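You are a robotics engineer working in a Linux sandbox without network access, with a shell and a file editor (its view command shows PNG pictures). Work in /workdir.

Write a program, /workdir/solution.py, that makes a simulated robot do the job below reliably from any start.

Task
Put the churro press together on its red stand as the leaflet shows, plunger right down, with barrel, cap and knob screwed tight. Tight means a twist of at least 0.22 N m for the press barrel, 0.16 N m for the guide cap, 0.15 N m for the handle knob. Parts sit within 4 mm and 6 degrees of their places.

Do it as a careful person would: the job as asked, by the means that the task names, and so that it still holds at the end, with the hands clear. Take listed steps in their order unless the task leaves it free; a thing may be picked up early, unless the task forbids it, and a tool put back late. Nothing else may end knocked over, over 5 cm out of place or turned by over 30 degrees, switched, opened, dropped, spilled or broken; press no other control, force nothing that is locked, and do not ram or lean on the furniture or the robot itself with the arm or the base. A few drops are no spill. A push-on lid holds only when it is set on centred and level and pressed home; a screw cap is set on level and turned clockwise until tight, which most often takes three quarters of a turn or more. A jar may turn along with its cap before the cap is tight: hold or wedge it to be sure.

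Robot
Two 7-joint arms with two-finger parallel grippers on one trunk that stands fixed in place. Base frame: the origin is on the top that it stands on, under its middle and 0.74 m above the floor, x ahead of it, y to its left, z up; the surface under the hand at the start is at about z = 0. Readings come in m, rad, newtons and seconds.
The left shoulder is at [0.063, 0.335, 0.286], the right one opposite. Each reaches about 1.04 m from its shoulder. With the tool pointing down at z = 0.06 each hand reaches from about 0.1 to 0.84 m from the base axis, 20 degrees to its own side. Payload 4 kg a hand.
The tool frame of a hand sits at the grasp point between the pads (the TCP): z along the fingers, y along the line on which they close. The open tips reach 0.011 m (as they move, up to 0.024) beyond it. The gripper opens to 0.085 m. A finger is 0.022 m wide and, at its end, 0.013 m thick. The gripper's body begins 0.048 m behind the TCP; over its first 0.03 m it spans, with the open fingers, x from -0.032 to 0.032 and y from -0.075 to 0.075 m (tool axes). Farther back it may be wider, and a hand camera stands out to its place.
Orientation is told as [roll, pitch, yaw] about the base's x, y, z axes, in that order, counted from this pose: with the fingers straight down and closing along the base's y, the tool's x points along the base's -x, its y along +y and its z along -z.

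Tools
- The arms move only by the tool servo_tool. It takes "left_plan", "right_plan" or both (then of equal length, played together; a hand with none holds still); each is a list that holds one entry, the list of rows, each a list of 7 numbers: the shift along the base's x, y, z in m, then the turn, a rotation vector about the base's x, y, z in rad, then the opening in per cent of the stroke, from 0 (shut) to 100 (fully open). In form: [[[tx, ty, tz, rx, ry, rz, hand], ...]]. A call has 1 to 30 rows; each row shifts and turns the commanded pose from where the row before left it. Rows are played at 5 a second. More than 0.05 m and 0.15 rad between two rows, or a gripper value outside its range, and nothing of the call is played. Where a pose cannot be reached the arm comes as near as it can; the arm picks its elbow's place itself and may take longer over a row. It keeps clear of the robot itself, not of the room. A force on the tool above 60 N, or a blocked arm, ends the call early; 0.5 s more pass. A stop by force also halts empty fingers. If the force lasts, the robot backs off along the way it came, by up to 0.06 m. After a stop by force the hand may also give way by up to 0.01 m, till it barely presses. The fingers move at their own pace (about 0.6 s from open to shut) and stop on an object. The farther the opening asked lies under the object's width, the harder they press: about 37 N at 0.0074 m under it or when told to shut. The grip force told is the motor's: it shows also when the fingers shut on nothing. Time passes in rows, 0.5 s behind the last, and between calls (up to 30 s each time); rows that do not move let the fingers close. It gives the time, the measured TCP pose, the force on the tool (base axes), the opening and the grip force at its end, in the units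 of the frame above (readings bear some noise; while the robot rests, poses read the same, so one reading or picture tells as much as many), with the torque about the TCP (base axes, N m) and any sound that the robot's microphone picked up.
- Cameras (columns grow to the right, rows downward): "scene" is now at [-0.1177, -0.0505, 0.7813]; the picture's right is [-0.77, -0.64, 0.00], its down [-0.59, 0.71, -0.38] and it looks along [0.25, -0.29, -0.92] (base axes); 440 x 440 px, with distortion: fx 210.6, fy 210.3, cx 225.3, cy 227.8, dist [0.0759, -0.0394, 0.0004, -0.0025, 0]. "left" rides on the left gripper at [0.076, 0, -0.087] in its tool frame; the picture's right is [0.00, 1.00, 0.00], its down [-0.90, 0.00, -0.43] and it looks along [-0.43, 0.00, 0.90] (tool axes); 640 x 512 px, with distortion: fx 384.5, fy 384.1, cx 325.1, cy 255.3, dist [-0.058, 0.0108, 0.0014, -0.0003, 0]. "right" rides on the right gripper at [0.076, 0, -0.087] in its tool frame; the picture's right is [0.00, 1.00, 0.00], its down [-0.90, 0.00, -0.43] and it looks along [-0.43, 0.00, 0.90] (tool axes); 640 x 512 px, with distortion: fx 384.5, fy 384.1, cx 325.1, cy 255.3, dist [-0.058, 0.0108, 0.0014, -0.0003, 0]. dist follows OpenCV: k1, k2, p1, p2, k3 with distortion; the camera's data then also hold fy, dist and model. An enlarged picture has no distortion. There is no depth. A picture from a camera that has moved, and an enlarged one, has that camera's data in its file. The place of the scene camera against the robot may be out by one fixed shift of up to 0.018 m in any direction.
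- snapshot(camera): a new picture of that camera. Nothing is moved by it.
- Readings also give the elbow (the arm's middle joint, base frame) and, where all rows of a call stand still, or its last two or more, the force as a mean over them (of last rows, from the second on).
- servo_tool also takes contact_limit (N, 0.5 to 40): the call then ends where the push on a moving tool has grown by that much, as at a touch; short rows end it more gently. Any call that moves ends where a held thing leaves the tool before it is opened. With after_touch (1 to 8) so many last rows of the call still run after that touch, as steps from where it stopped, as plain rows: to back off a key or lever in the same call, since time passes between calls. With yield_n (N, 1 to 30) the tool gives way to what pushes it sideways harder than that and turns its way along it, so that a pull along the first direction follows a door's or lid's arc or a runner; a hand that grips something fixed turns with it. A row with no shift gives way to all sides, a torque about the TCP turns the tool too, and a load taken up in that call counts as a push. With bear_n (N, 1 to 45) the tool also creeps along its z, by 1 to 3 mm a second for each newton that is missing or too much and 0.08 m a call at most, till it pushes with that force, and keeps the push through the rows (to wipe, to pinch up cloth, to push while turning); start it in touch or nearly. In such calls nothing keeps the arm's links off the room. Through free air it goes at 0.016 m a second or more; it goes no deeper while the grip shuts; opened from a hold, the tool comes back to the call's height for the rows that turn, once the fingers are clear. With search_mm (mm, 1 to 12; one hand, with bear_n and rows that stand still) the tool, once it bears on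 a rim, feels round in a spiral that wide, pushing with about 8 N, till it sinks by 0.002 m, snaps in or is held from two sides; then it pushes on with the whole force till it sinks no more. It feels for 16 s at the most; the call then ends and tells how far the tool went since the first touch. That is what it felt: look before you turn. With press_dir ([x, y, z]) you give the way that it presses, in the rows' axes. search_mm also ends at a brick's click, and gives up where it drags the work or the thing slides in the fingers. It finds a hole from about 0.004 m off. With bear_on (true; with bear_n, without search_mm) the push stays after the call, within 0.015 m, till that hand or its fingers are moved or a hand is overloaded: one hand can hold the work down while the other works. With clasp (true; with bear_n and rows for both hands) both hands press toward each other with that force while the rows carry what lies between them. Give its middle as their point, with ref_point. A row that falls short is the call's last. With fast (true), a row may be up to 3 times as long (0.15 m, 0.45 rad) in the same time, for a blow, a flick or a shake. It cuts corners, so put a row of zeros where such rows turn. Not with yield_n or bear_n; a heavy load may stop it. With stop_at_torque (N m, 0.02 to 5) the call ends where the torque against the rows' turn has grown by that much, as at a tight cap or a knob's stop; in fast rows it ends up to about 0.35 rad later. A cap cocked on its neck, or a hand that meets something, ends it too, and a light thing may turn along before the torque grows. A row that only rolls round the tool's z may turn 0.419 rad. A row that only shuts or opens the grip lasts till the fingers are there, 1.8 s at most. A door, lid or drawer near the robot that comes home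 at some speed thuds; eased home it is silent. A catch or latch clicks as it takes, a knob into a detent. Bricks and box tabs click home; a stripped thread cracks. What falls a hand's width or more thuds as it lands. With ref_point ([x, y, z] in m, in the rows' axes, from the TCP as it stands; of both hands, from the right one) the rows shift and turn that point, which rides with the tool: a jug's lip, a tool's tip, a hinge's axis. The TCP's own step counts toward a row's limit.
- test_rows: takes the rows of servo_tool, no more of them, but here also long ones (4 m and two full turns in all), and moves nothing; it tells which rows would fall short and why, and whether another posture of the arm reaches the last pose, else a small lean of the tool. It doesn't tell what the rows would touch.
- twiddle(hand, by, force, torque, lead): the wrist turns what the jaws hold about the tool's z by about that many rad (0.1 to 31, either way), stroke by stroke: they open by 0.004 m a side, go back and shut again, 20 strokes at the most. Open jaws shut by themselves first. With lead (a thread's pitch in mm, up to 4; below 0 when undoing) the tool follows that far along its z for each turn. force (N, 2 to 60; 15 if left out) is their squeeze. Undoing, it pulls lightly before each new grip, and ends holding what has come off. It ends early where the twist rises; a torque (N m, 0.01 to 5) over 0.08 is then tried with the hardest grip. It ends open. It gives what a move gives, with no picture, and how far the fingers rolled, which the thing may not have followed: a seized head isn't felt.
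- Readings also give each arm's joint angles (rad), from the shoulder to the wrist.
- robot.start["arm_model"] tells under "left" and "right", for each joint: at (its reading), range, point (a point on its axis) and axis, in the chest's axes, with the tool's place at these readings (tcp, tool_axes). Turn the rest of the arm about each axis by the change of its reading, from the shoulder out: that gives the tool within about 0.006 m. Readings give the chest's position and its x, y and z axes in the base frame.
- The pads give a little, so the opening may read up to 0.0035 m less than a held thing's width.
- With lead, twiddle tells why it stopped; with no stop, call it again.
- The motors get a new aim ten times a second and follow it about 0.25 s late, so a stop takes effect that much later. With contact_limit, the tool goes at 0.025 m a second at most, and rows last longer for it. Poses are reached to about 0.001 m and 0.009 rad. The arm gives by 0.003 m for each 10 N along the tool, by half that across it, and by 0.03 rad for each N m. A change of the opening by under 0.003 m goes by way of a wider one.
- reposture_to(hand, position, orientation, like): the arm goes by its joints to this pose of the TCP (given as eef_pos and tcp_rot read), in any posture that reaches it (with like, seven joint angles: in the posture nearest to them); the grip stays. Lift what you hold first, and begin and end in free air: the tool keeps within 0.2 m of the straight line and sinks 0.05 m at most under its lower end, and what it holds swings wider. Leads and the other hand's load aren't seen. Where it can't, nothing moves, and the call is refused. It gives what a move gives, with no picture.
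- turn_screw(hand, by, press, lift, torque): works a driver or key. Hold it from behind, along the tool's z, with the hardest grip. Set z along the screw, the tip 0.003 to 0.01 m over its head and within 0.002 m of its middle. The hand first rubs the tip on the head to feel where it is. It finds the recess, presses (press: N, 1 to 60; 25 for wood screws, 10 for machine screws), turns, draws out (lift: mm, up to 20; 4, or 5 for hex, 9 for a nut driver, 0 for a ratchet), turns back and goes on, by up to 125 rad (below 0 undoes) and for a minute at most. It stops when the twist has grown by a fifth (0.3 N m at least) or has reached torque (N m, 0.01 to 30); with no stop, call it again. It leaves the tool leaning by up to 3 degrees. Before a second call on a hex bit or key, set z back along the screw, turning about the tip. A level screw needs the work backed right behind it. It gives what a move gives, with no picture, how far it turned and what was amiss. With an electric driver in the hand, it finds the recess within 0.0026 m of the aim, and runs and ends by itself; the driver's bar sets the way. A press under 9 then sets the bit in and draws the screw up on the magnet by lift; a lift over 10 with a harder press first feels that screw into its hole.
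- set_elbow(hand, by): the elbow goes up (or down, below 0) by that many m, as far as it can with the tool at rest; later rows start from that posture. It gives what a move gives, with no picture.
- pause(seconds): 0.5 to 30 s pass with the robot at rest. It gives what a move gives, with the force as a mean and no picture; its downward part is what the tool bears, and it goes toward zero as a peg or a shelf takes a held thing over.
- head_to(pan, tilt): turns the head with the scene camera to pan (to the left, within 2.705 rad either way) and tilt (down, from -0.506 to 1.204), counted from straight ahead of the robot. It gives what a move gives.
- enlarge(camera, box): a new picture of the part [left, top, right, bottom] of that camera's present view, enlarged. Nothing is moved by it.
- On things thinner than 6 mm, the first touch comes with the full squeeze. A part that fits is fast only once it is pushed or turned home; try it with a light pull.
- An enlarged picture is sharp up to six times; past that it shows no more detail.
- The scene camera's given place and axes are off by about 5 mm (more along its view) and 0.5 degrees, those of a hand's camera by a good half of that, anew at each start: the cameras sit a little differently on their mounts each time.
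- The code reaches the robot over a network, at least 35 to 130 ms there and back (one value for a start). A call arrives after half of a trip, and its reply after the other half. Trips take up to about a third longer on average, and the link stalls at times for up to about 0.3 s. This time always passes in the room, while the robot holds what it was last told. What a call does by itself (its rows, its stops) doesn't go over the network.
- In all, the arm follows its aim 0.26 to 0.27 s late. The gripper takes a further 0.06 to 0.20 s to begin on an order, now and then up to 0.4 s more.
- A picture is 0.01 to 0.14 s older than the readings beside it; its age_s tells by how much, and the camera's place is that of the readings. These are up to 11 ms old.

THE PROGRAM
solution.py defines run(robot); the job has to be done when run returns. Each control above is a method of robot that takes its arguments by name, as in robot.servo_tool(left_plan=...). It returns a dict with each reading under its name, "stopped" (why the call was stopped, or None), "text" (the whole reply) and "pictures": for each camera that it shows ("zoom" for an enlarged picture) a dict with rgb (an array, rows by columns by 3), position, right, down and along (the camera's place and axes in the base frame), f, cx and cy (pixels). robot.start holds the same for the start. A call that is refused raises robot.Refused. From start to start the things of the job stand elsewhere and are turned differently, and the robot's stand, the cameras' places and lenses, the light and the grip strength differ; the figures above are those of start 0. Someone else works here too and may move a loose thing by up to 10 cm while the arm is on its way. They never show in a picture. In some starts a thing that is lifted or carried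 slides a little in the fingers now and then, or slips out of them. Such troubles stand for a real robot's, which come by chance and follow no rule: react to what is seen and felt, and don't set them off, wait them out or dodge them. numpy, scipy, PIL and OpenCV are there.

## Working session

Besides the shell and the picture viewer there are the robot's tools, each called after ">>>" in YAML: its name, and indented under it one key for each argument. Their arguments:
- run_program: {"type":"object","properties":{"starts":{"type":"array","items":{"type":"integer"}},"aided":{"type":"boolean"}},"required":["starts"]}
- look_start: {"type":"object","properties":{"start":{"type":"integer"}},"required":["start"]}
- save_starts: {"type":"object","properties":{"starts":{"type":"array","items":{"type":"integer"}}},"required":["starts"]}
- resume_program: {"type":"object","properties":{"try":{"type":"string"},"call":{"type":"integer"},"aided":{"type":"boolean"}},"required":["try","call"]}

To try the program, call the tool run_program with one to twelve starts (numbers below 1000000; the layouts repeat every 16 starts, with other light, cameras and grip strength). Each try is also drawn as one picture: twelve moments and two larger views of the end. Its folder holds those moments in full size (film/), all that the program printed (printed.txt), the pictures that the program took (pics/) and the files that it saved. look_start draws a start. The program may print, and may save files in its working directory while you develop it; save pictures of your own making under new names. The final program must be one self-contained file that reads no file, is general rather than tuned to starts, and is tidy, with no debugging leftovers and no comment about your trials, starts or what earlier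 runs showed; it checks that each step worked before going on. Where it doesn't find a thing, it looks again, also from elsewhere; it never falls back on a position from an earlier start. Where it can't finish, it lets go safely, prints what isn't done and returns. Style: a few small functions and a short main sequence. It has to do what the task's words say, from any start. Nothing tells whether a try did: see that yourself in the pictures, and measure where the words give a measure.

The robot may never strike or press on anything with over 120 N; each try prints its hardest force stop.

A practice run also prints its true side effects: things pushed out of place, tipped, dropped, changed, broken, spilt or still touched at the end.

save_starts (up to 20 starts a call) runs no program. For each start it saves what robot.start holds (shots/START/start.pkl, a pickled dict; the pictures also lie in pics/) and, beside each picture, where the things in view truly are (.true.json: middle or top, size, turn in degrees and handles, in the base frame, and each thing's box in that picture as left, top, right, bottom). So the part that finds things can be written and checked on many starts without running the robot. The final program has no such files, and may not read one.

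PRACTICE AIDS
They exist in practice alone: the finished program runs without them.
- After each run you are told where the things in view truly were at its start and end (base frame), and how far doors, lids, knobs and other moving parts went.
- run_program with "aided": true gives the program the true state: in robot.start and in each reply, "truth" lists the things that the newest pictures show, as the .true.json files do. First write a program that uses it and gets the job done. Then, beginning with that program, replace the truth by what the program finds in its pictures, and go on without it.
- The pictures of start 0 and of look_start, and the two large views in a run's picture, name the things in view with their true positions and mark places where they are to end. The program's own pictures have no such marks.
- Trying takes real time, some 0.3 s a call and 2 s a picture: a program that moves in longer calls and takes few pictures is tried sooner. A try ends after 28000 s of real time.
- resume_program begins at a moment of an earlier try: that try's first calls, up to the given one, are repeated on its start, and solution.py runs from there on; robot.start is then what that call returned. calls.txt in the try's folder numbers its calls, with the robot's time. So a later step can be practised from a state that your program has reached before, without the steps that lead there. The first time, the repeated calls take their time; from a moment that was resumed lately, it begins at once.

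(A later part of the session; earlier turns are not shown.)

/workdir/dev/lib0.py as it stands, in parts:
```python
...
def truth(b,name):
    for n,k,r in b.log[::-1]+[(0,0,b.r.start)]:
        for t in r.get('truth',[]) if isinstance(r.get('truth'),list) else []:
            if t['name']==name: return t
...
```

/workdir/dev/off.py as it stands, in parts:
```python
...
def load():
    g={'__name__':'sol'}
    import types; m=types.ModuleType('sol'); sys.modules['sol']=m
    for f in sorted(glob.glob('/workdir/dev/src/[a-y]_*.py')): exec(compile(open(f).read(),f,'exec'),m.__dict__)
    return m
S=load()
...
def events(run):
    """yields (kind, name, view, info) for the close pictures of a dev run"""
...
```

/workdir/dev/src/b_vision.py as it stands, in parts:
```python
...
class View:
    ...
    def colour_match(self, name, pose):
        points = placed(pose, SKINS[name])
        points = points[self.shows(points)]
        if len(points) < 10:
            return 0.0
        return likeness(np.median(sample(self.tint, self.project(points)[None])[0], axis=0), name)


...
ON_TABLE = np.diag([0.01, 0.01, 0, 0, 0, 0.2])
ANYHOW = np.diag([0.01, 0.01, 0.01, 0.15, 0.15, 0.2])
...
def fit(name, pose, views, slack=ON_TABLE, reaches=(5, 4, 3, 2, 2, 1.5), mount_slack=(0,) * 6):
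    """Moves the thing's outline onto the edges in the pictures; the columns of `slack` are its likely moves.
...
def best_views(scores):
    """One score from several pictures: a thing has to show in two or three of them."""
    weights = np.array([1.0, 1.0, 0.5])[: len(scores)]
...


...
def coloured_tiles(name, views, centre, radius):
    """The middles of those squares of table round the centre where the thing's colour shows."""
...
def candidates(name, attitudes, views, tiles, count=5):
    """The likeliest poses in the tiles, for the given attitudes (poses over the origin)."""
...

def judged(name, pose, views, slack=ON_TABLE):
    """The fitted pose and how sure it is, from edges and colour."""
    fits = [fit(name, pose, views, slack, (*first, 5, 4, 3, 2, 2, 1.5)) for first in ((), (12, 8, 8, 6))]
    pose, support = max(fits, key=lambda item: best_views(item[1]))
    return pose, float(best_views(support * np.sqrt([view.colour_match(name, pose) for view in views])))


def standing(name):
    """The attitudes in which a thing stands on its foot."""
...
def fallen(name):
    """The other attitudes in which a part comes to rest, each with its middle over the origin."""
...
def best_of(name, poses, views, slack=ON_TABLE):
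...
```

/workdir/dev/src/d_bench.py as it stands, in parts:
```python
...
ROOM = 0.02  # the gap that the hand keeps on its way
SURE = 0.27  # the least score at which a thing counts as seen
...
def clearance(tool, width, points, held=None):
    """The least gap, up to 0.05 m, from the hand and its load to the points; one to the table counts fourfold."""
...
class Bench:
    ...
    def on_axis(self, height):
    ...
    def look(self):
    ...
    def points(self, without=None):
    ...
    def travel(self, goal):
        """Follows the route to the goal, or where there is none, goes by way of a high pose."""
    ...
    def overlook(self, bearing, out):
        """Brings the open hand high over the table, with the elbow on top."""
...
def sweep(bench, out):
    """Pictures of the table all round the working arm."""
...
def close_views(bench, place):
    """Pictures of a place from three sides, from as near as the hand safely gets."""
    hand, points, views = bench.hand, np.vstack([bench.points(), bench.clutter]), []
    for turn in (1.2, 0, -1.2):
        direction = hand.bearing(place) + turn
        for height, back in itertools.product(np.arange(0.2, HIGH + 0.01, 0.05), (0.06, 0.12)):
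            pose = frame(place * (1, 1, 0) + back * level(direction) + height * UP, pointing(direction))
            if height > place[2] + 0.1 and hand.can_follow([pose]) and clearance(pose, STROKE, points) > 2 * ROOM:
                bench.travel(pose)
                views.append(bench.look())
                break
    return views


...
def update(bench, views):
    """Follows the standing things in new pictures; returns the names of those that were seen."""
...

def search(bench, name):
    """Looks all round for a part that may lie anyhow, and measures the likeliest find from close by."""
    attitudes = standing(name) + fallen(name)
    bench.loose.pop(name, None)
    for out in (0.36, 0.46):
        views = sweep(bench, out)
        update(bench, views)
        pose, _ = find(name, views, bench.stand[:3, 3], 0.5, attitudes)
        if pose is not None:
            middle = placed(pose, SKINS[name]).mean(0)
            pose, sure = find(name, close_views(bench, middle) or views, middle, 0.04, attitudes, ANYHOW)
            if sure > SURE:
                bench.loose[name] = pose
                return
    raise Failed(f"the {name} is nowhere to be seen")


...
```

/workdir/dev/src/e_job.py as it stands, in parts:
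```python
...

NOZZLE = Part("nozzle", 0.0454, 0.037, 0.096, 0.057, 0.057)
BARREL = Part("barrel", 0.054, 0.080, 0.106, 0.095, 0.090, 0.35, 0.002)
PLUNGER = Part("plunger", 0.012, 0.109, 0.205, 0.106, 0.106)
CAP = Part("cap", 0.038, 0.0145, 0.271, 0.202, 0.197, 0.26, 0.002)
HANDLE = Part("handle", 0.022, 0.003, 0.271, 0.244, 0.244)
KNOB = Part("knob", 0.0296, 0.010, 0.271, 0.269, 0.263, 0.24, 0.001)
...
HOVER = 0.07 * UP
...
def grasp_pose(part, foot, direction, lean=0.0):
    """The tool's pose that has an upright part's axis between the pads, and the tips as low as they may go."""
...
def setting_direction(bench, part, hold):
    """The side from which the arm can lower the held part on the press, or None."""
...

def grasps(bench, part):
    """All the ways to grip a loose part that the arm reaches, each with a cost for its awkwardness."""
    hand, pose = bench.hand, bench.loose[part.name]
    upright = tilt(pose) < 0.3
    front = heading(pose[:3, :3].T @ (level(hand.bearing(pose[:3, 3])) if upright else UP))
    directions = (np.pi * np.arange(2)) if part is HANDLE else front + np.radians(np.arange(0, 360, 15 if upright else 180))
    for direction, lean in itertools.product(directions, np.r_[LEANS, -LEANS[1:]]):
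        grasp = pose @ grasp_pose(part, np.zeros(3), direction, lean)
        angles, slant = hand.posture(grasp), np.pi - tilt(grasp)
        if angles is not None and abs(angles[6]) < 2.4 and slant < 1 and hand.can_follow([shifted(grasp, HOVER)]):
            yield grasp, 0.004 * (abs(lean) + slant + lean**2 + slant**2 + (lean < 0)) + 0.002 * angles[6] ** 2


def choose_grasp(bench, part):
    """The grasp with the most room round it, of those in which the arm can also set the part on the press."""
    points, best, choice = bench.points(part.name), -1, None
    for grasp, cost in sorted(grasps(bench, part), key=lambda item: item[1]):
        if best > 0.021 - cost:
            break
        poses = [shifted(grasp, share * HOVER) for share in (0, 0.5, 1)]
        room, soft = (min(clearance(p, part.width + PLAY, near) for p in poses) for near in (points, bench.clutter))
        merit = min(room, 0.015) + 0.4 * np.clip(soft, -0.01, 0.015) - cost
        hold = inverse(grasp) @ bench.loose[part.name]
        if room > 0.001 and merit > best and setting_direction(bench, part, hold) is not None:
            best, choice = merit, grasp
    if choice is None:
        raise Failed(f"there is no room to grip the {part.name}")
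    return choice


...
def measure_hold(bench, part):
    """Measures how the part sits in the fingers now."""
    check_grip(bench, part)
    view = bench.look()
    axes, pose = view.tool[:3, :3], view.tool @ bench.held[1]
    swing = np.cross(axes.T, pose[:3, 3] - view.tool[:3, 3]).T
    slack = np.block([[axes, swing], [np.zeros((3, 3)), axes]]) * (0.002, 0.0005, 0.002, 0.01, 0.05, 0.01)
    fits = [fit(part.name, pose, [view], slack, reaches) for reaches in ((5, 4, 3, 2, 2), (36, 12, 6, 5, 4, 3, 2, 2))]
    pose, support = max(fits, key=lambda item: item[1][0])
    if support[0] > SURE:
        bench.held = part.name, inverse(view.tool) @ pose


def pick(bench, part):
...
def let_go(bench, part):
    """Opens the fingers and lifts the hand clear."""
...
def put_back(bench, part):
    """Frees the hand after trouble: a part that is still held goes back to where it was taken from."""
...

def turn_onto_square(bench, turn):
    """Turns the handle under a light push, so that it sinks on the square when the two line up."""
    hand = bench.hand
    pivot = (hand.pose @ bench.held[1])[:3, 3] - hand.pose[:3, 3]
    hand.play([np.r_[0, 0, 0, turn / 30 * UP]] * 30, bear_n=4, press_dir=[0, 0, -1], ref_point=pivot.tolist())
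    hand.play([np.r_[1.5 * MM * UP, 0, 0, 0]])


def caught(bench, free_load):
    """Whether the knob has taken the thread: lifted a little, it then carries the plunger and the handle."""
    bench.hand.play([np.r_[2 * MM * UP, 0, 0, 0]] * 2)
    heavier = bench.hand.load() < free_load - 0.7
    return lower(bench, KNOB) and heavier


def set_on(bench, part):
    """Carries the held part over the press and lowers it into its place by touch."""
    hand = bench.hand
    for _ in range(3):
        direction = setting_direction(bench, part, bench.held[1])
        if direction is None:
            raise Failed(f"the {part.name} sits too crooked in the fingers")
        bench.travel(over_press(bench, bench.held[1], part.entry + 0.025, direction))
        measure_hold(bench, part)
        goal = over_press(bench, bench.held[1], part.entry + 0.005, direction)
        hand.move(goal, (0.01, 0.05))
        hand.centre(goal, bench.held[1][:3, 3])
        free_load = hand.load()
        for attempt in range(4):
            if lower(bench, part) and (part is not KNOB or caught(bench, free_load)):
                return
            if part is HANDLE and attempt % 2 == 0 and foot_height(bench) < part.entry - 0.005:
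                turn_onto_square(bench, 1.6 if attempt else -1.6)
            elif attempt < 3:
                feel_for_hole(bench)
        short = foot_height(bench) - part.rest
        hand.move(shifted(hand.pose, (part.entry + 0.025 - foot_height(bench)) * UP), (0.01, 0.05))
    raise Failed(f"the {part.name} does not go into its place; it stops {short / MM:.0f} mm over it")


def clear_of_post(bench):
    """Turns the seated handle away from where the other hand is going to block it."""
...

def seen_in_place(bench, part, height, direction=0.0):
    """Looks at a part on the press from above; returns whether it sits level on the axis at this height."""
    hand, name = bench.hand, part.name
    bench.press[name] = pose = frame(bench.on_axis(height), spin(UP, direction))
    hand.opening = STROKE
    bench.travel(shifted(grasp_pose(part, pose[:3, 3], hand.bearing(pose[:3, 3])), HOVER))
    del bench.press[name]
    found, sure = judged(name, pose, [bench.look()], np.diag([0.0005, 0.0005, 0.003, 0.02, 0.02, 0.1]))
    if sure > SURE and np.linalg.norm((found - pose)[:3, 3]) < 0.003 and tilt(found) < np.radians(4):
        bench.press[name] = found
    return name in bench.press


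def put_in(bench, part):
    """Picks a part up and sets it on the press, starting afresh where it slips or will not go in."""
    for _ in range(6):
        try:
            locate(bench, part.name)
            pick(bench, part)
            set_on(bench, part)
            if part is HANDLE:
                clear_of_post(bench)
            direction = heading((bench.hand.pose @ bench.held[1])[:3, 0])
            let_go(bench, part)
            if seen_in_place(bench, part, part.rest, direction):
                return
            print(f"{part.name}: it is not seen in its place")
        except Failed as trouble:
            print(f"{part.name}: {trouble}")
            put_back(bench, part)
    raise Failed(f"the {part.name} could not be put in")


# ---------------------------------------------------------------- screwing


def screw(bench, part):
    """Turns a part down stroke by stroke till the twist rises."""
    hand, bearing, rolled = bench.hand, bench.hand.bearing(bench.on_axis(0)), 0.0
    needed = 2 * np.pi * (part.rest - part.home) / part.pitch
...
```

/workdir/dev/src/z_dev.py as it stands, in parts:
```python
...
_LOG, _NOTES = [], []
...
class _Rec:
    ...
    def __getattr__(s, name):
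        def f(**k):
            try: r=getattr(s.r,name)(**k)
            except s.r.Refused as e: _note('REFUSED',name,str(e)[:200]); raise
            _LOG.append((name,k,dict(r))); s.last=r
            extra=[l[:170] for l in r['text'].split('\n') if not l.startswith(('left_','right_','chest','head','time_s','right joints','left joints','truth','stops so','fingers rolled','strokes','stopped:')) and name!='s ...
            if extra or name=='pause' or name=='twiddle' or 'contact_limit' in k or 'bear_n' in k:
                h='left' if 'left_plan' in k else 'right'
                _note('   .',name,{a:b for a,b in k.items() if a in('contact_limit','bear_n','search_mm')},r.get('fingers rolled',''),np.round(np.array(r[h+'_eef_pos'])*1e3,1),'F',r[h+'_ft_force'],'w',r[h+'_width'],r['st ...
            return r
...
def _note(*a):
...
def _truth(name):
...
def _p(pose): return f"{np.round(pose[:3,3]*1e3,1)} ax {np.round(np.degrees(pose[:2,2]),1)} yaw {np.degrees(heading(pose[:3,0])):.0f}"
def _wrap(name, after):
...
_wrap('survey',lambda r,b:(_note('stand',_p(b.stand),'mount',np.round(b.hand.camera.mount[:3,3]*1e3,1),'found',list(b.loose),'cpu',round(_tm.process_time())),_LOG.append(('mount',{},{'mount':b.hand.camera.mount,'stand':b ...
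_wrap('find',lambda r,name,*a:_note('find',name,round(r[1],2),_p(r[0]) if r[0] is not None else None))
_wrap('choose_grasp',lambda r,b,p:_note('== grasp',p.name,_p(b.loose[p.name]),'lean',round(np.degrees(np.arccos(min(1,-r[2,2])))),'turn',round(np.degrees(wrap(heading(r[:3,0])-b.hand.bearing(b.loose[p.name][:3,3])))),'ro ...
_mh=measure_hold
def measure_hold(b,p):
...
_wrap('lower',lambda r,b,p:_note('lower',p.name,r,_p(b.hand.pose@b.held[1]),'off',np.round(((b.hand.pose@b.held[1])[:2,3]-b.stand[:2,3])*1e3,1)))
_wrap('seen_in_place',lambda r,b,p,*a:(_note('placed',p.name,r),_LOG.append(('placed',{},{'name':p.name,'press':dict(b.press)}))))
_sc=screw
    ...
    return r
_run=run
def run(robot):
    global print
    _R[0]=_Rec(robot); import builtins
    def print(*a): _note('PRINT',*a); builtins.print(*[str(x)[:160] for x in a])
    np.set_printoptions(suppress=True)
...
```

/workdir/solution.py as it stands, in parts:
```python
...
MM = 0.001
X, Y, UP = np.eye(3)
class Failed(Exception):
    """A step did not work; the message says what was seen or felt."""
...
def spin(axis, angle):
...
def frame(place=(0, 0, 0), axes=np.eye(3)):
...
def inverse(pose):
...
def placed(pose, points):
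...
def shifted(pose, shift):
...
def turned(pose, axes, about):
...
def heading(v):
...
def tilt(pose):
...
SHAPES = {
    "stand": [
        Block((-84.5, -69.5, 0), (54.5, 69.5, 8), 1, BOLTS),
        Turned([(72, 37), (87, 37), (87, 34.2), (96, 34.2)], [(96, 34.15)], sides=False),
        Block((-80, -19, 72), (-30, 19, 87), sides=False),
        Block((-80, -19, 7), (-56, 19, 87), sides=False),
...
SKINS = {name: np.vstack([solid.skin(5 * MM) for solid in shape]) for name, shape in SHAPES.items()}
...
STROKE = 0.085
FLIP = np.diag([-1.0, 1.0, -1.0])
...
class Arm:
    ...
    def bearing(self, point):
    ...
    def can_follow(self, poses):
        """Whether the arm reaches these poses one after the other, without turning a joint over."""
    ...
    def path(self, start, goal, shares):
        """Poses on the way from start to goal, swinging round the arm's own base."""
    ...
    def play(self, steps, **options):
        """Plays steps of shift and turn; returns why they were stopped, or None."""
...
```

```bash
cd /workdir; python3 - <<'E'
def sub(p,pairs):
    s=open(p).read()
    for a,b in pairs:
        assert s.count(a)==1,(p,a,s.count(a)); s=s.replace(a,b)
    open(p,'w').write(s)
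sub('dev/src/b_vision.py',[
('''def judged(name, pose, views, slack=ON_TABLE):
    """The fitted pose and how sure it is, from edges and colour."""
    fits = [fit(name, pose, views, slack, (*first, 5, 4, 3, 2, 2, 1.5)) for first in ((), (12, 8, 8, 6))]
    pose, support = max(fits, key=lambda item: best_views(item[1]))
    return pose, float(best_views(support * np.sqrt([view.colour_match(name, pose) for view in views])))
''','''def judged(name, pose, views, slack=ON_TABLE):
    """The fitted pose and how sure it is, from edges and colour; a pose sunk into the table counts for nothing."""
    fits = [fit(name, pose, views, slack, (*first, 5, 4, 3, 2, 2, 1.5)) for first in ((), (12, 8, 8, 6))]
    pose, support = max(fits, key=lambda item: best_views(item[1]))
    colour = np.sqrt([view.colour_match(name, pose) for view in views])
    return pose, float(best_views(support * colour)) * (placed(pose, SKINS[name])[:, 2].min() > -0.003)
'''),
])
sub('dev/src/d_bench.py',[
('''            if height > place[2] + 0.1 and hand.can_follow([pose]) and clearance(pose, STROKE, points) > 2 * ROOM:
''','''            usable = height > place[2] + 0.1 and abs(hand.bearing(pose[:3, 3])) < 1.75 and hand.can_follow([pose])
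            if usable and clearance(pose, STROKE, points) > 2 * ROOM:
'''),
])
s=open('dev/src/d_bench.py').read()
s=s[:s.index('def search(')]+'''def search(bench, part):
    """Looks all round for a part that may lie anyhow or be lodged on the press, and measures it from close by."""
    name, attitudes = part.name, standing(part.name) + fallen(part.name)
    lodged = [shifted(pose, z * UP) for pose in standing(name) for z in np.arange(part.rest, part.entry + 0.004, 0.007)]

    def guesses(views, centre, radius):
        on_table = candidates(name, attitudes, views, coloured_tiles(name, views, centre, radius), 8)
        return on_table + candidates(name, lodged, views, [bench.on_axis(0)], 3)

    bench.loose.pop(name, None)
    for out in (0.36, 0.46):
        views = sweep(bench, out)
        update(bench, views)
        rough, sure = best_of(name, guesses(views, bench.on_axis(0), 0.5), views)
        if sure > SURE / 2:
            middle = placed(rough, SKINS[name]).mean(0)
            views = close_views(bench, middle) or views
            poses = [rough, *guesses(views, middle, 0.04)]
            (flat, flat_sure), (free, free_sure) = (best_of(name, poses, views, slack) for slack in (ON_TABLE, ANYHOW))
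            if max(flat_sure, free_sure) > 1.2 * SURE:
                bench.loose[name] = free if free_sure > flat_sure + 0.04 else flat
                return
    raise Failed(f"the {name} is nowhere to be seen")


def seen_again(bench, name):
    """Looks for a thing from over its last place."""
    hand, place = bench.hand, bench.loose[name][:3, 3]
    bench.overlook(hand.bearing(place), np.clip(np.linalg.norm((place - hand.shoulder)[:2]) + 0.08, 0.28, 0.46))
    return name in update(bench, [bench.look()])
'''
open('dev/src/d_bench.py','w').write(s)
sub('dev/src/e_job.py',[
('0.096, 0.057, 0.057)','0.096, 0.0595, 0.057)'),
('''def grasps(bench, part):
    """All the ways to grip a loose part that the arm reaches, each with a cost for its awkwardness."""
    hand, pose = bench.hand, bench.loose[part.name]
    upright''','''def grasps(hand, part, pose):
    """All the ways to grip a part in this pose that the arm reaches, each with a cost for its awkwardness."""
    upright'''),
("            yield grasp, 0.004 * (abs(lean) + slant + lean**2 + slant**2 + (lean < 0)) + 0.002 * angles[6] ** 2",
 "            yield 0.004 * (abs(lean) + slant + lean**2 + slant**2 + (lean < 0)) + 0.002 * angles[6] ** 2, grasp, pose"),
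('''    points, best, choice = bench.points(part.name), -1, None
    for grasp, cost in sorted(grasps(bench, part), key=lambda item: item[1]):
''','''    points, best, choice = bench.points(part.name), -1, None
    ends = [bench.loose[part.name]] + [bench.loose[part.name] @ frame(0.115 * UP, FLIP)] * (part is BARREL)
    options = [option for pose in ends for option in grasps(bench.hand, part, pose)]
    for cost, grasp, pose in sorted(options, key=lambda option: option[0]):
'''),
('''        hold = inverse(grasp) @ bench.loose[part.name]
        if room > 0.001 and merit > best and setting_direction(bench, part, hold) is not None:
            best, choice = merit, grasp
''','''        if room > 0.001 and merit > best and setting_direction(bench, part, inverse(grasp) @ pose) is not None:
            best, choice, bench.loose[part.name] = merit, grasp, pose
'''),
('''    fits = [fit(part.name, pose, [view], slack, reaches) for reaches in ((5, 4, 3, 2, 2), (36, 12, 6, 5, 4, 3, 2, 2))]
''','''    fits = [fit(part.name, pose, [view], slack, (5, 4, 3, 2, 2))]
    for angle in (0,) if fits[0][1][0] > 0.55 else (0, -0.13, 0.13, -0.28, 0.28, -0.5, 0.5):
        swung = turned(pose, spin(axes[:, 1], angle), view.tool[:3, 3])
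        fits.append(fit(part.name, swung, [view], slack, (36, 12, 6, 5, 4, 3, 2, 2)))
'''),
('''def turn_onto_square(bench, turn):
    """Turns the handle under a light push, so that it sinks on the square when the two line up."""
    hand = bench.hand
    pivot = (hand.pose @ bench.held[1])[:3, 3] - hand.pose[:3, 3]
    hand.play([np.r_[0, 0, 0, turn / 30 * UP]] * 30, bear_n=4, press_dir=[0, 0, -1], ref_point=pivot.tolist())
    hand.play([np.r_[1.5 * MM * UP, 0, 0, 0]])
''','''def turn_pushing(bench, turns):
    """Turns the held part about its axis under a light push, so that it sinks where the square or thread lines up."""
    hand = bench.hand
    pivot = (hand.pose @ bench.held[1])[:3, 3] - hand.pose[:3, 3]
    hand.play([np.r_[0, 0, 0, turn * UP] for turn in turns], bear_n=4, press_dir=[0, 0, -1], ref_point=pivot.tolist())
    hand.play([np.r_[1.5 * MM * UP, 0, 0, 0]])
'''),
('''    """Whether the knob has taken the thread: lifted a little, it then carries the plunger and the handle."""
    bench.hand.play([np.r_[2 * MM * UP, 0, 0, 0]] * 2)
''','''    """Starts the knob on its thread; if it has taken, a small lift brings the plunger and the handle along."""
    turn_pushing(bench, [0.08] * 5 + [-0.08] * 5)
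    bench.hand.play([np.r_[1.5 * MM * UP, 0, 0, 0]] * 2)
'''),
("turn_onto_square(bench, 1.6 if attempt else -1.6)","turn_pushing(bench, [0.055 if attempt else -0.055] * 30)"),
])
s=open('dev/src/e_job.py').read()
a=s.index('def seen_in_place'); b=s.index('# ---------------------------------------------------------------- screwing')
s=s[:a]+'''def seen_in_place(bench, part, height, direction=0.0):
    """Looks at the press from above, then from the sides; returns whether the part sits level on it at this height."""
    hand, name = bench.hand, part.name
    pose, slack = frame(bench.on_axis(height), spin(UP, direction)), np.diag([0.0005, 0.0005, 0.003, 0.02, 0.02, 0.1])
    hand.opening = STROKE
    for turn in (0, -1.2, 1.2):
        bench.press[name] = pose
        bench.travel(shifted(grasp_pose(part, pose[:3, 3], hand.bearing(pose[:3, 3]) + turn), HOVER))
        del bench.press[name]
        found, support = fit(name, pose, [bench.look()], slack, (8, 6, 4, 3, 2, 2))
        level_and_down = np.linalg.norm((found - pose)[:3, 3]) < 0.003 and tilt(found) < np.radians(4)
        if level_and_down and support[0] > (0.3 if part is PLUNGER else 0.45):
            bench.press[name] = found
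            return True
    return False


def put_in(bench, part):
    """Picks a part up and sets it on the press, starting afresh where it has moved, slips or will not go in."""
    name, direction = part.name, 0.0
    for attempt in range(6):
        try:
            if attempt > 1 or name not in bench.loose or not seen_again(bench, name):
                search(bench, part)
            pick(bench, part)
            set_on(bench, part)
            if part is HANDLE:
                clear_of_post(bench)
            direction = heading((bench.hand.pose @ bench.held[1])[:3, 0])
            let_go(bench, part)
        except Failed as trouble:
            print(f"{name}: {trouble}")
            put_back(bench, part)
        if name not in bench.loose and seen_in_place(bench, part, part.rest if part.twist else part.home, direction):
            return
    raise Failed(f"the {name} could not be put in")


'''+s[b:]
open('dev/src/e_job.py','w').write(s)

s=open('dev/src/z_dev.py').read()
s=s.replace("_wrap('seen_in_place',lambda r,b,p,*a:(_note('placed',p.name,r),","_wrap('seen_in_place',lambda r,b,p,*a:(_note('placed',p.name,r,_FITS[-1],_p(b.press[p.name]) if r else '',_truth(p.name)),")
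s=s.replace("_wrap('find',","_wrap('search',lambda r,b,p:_note('search',p.name,_p(b.loose[p.name]),'tilt',round(np.degrees(tilt(b.loose[p.name]))),'mid',np.round(placed(b.loose[p.name],(SKINS[p.name].min(0)+SKINS[p.name].max(0))/2)*1e3),_truth(p.name)))\n_wrap('best_of',")
s=s.replace("lambda r,name,*a:_note('find',name,round(r[1],2),_p(r[0]) if r[0] is not None else None))","lambda r,name,*a:_note('find',name,round(r[1],2),(_p(r[0]),round(np.degrees(tilt(r[0])))) if r[0] is not None else None))")
s=s.replace("'lean',round(np.degrees(np.arccos(min(1,-r[2,2])))),","'slant',round(np.degrees(np.arccos(min(1,-r[2,2])))),'lean',round(np.degrees(np.arcsin(np.clip(-r[:3,0]@b.loose[p.name][:3,2],-1,1)))),")
s=s.replace('''            try: r=getattr(s.r,name)(**k)
''','''            if name=='servo_tool' and _DROP and _B[0].held and _DROP.get(_B[0].held[0],-1)>=0 and 'right_plan' in k and 'bear_n' not in k:
                rows=k['right_plan'][0]; n=_B[0].held[0]
                for i,row in enumerate(rows):
                    _DROP[n]-=np.linalg.norm(row[:3])
                    if _DROP[n]<0:
                        w=min(100,(_B[0].hand.width+0.006)/0.085*100)
                        k['right_plan']=[rows[:max(i-1,0)]+[x[:6]+[w] for x in rows[max(i-1,0):i+2]]+[[0]*6+[w]]*2]; k.pop('contact_limit',0)
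                        s.r.servo_tool(**k); r=dict(s.r.servo_tool(right_plan=[[[0,0,0,0,0,0,0]]*4])); r['stopped']='forced drop'
                        _LOG.append((name,k,r)); s.last=r; _note('DROP',n,r['right_eef_pos'],r['right_width']); return r
            try: r=getattr(s.r,name)(**k)
''')
s=s.replace('''_run=run
def run(robot):''','''_DROP={}; DROPS=()
_sv=survey
def survey(b):
    _B[0]=b; _sv(b); rng=np.random.default_rng(int(abs(b.hand.camera.mount[:3,3]).sum()*1e7))
    for p in (NOZZLE,BARREL,PLUNGER,CAP,HANDLE,KNOB):
        if p.name in DROPS and p.name in b.loose: _DROP[p.name]=rng.uniform(0.04,0.85*(np.linalg.norm((b.loose[p.name]-b.stand)[:2,3])+p.entry))
_tg=tighten
def tighten(b,p):
    if not (DROPS and p is KNOB): _tg(b,p)
_run=run
def run(robot):''')
open('dev/src/z_dev.py','w').write(s)
E
cat > dev/build.sh <<'E'
#!/bin/bash
# build.sh [final | "python lines to append"]
cd /workdir/dev/src
if [ "$1" = final ]; then cat [a-y]_*.py > /workdir/solution.py; else cat [a-z]_*.py > /workdir/solution.py; echo "$1" >> /workdir/solution.py; fi
python3 -m py_compile /workdir/solution.py && wc -l /workdir/solution.py; rm -rf /workdir/__pycache__
E
cat > /tmp/t12.py <<'E'
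# offline: search's close stage on run 53, in-place support with/without the part, leaning nozzle
import sys; sys.path.insert(0,'/workdir/dev')
from off import *
ev,stand=events('022_start53'); V=[e[2] for e in ev if 213<e[2].i<224]
A=S.standing('cap')+S.fallen('cap'); c=np.array([.278,-.33,0]); t=time.time()
P=S.candidates('cap',A,V,S.coloured_tiles('cap',V,c,0.04),8)
for sl in (S.ON_TABLE,S.ANYHOW): print([(round(r[1],2),round(np.degrees(S.tilt(r[0]))),round(r[0][2,3]*1e3)) for r in (S.judged('cap',p,V,sl) for p in P)],time.time()-t)
ev,stand=events('022_start70')
class B: pass
for kind,name,v,info in ev:
    if kind=='hold' and name=='nozzle':
        b=B(); b.hand=B(); b.hand.width=v.width; b.look=lambda:v; b.held=(name,info['before']); t=time.time(); S.measure_hold(b,S.NOZZLE); p=v.tool@b.held[1]
        print(np.degrees(S.tilt(p)),p[:3,3],S.fit(name,p,[v],S.ON_TABLE*0,(2,))[1],v.truth['nozzle']['tilt'],time.time()-t)
sl=np.diag([0.0005, 0.0005, 0.003, 0.02, 0.02, 0.1]); order=[S.NOZZLE,S.BARREL,S.PLUNGER,S.CAP,S.HANDLE,S.KNOB]
for run in ['022_start49','022_start50','022_start55','022_start58','022_start68']:
    ev,stand=events(run); line=''
    for kind,name,v,info in ev:
        if kind=='placed' and name!='knob':
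            nxt=order[[p.name for p in order].index(name)+1]; v.fixed=[(S.SHAPES[a],p) for a,p in info['press'].items()]
            if nxt.name in info['press']: continue
            line+=f" no-{nxt.name} {S.fit(nxt.name,S.frame(stand[:3,3]+nxt.rest*S.UP),[v],sl,(8,6,4,3,2,2))[1][0]:.2f}"
    print(run,line)
E
python3 /tmp/t12.py
```

```text
[(np.float64(0.63), 0, 0), (np.float64(0.22), 180, 28), (np.float64(0.17), 127, 32), (np.float64(0.19), 127, 32), (np.float64(0.21), 127, 32), (np.float64(0.19), 127, 32), (np.float64(0.17), 127, 32), (np.float64(0.19), 127, 32)] 3.0160014629364014
[(np.float64(0.63), 0, 0), (np.float64(0.0), 179, 12), (np.float64(0.0), 124, 25), (np.float64(0.0), 139, 11), (np.float64(0.0), 134, 11), (np.float64(0.21), 125, 33), (np.float64(0.0), 136, 9), (np.float64(0.21), 128, 30)] 4.9988226890563965
8.256097668076432 [ 0.2799619  -0.47682963  0.00116033] [0.6322193] 8 1.2746922969818115
7.276353747705935 [ 0.20563625 -0.30113371  0.12053366] [0.59987001] 7 1.1160469055175781
7.671085719559636 [ 0.20284627 -0.30055025  0.05910338] [0.6345049] 7 0.9551141262054443
022_start49  no-barrel 0.12 no-plunger 0.01 no-plunger 0.02 no-cap 0.08 no-handle 0.04 no-handle 0.08 no-knob 0.06
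022_start50  no-barrel 0.12 no-plunger 0.04 no-plunger 0.05 no-cap 0.06 no-handle 0.12 no-handle 0.20 no-knob 0.13
022_start55  no-barrel 0.09 no-plunger 0.05 no-plunger 0.05 no-cap 0.07 no-handle 0.07 no-handle 0.07 no-knob 0.16
022_start58  no-barrel 0.09 no-plunger 0.05 no-plunger 0.03 no-cap 0.08 no-handle 0.14 no-handle 0.11 no-knob 0.12
022_start68  no-barrel 0.16 no-plunger 0.01 no-plunger 0.02 no-cap 0.09
```

```bash
cd /workdir; sed -i 's/support\[0\] > (0.3 if part is PLUNGER else 0.45)/support[0] > (0.2 if part is PLUNGER else 0.4)/' dev/src/e_job.py; sed -i "s/builtins.print(\*\[str(x)\[:160\] for x in a\])/builtins.print(*[str(x)[:70] for x in a]) if 'forced' not in a[0] else 0/" dev/src/z_dev.py; dev/build.sh "DROPS=('nozzle','barrel','plunger','cap','handle','knob')"
```

```text
1315 /workdir/solution.py
```

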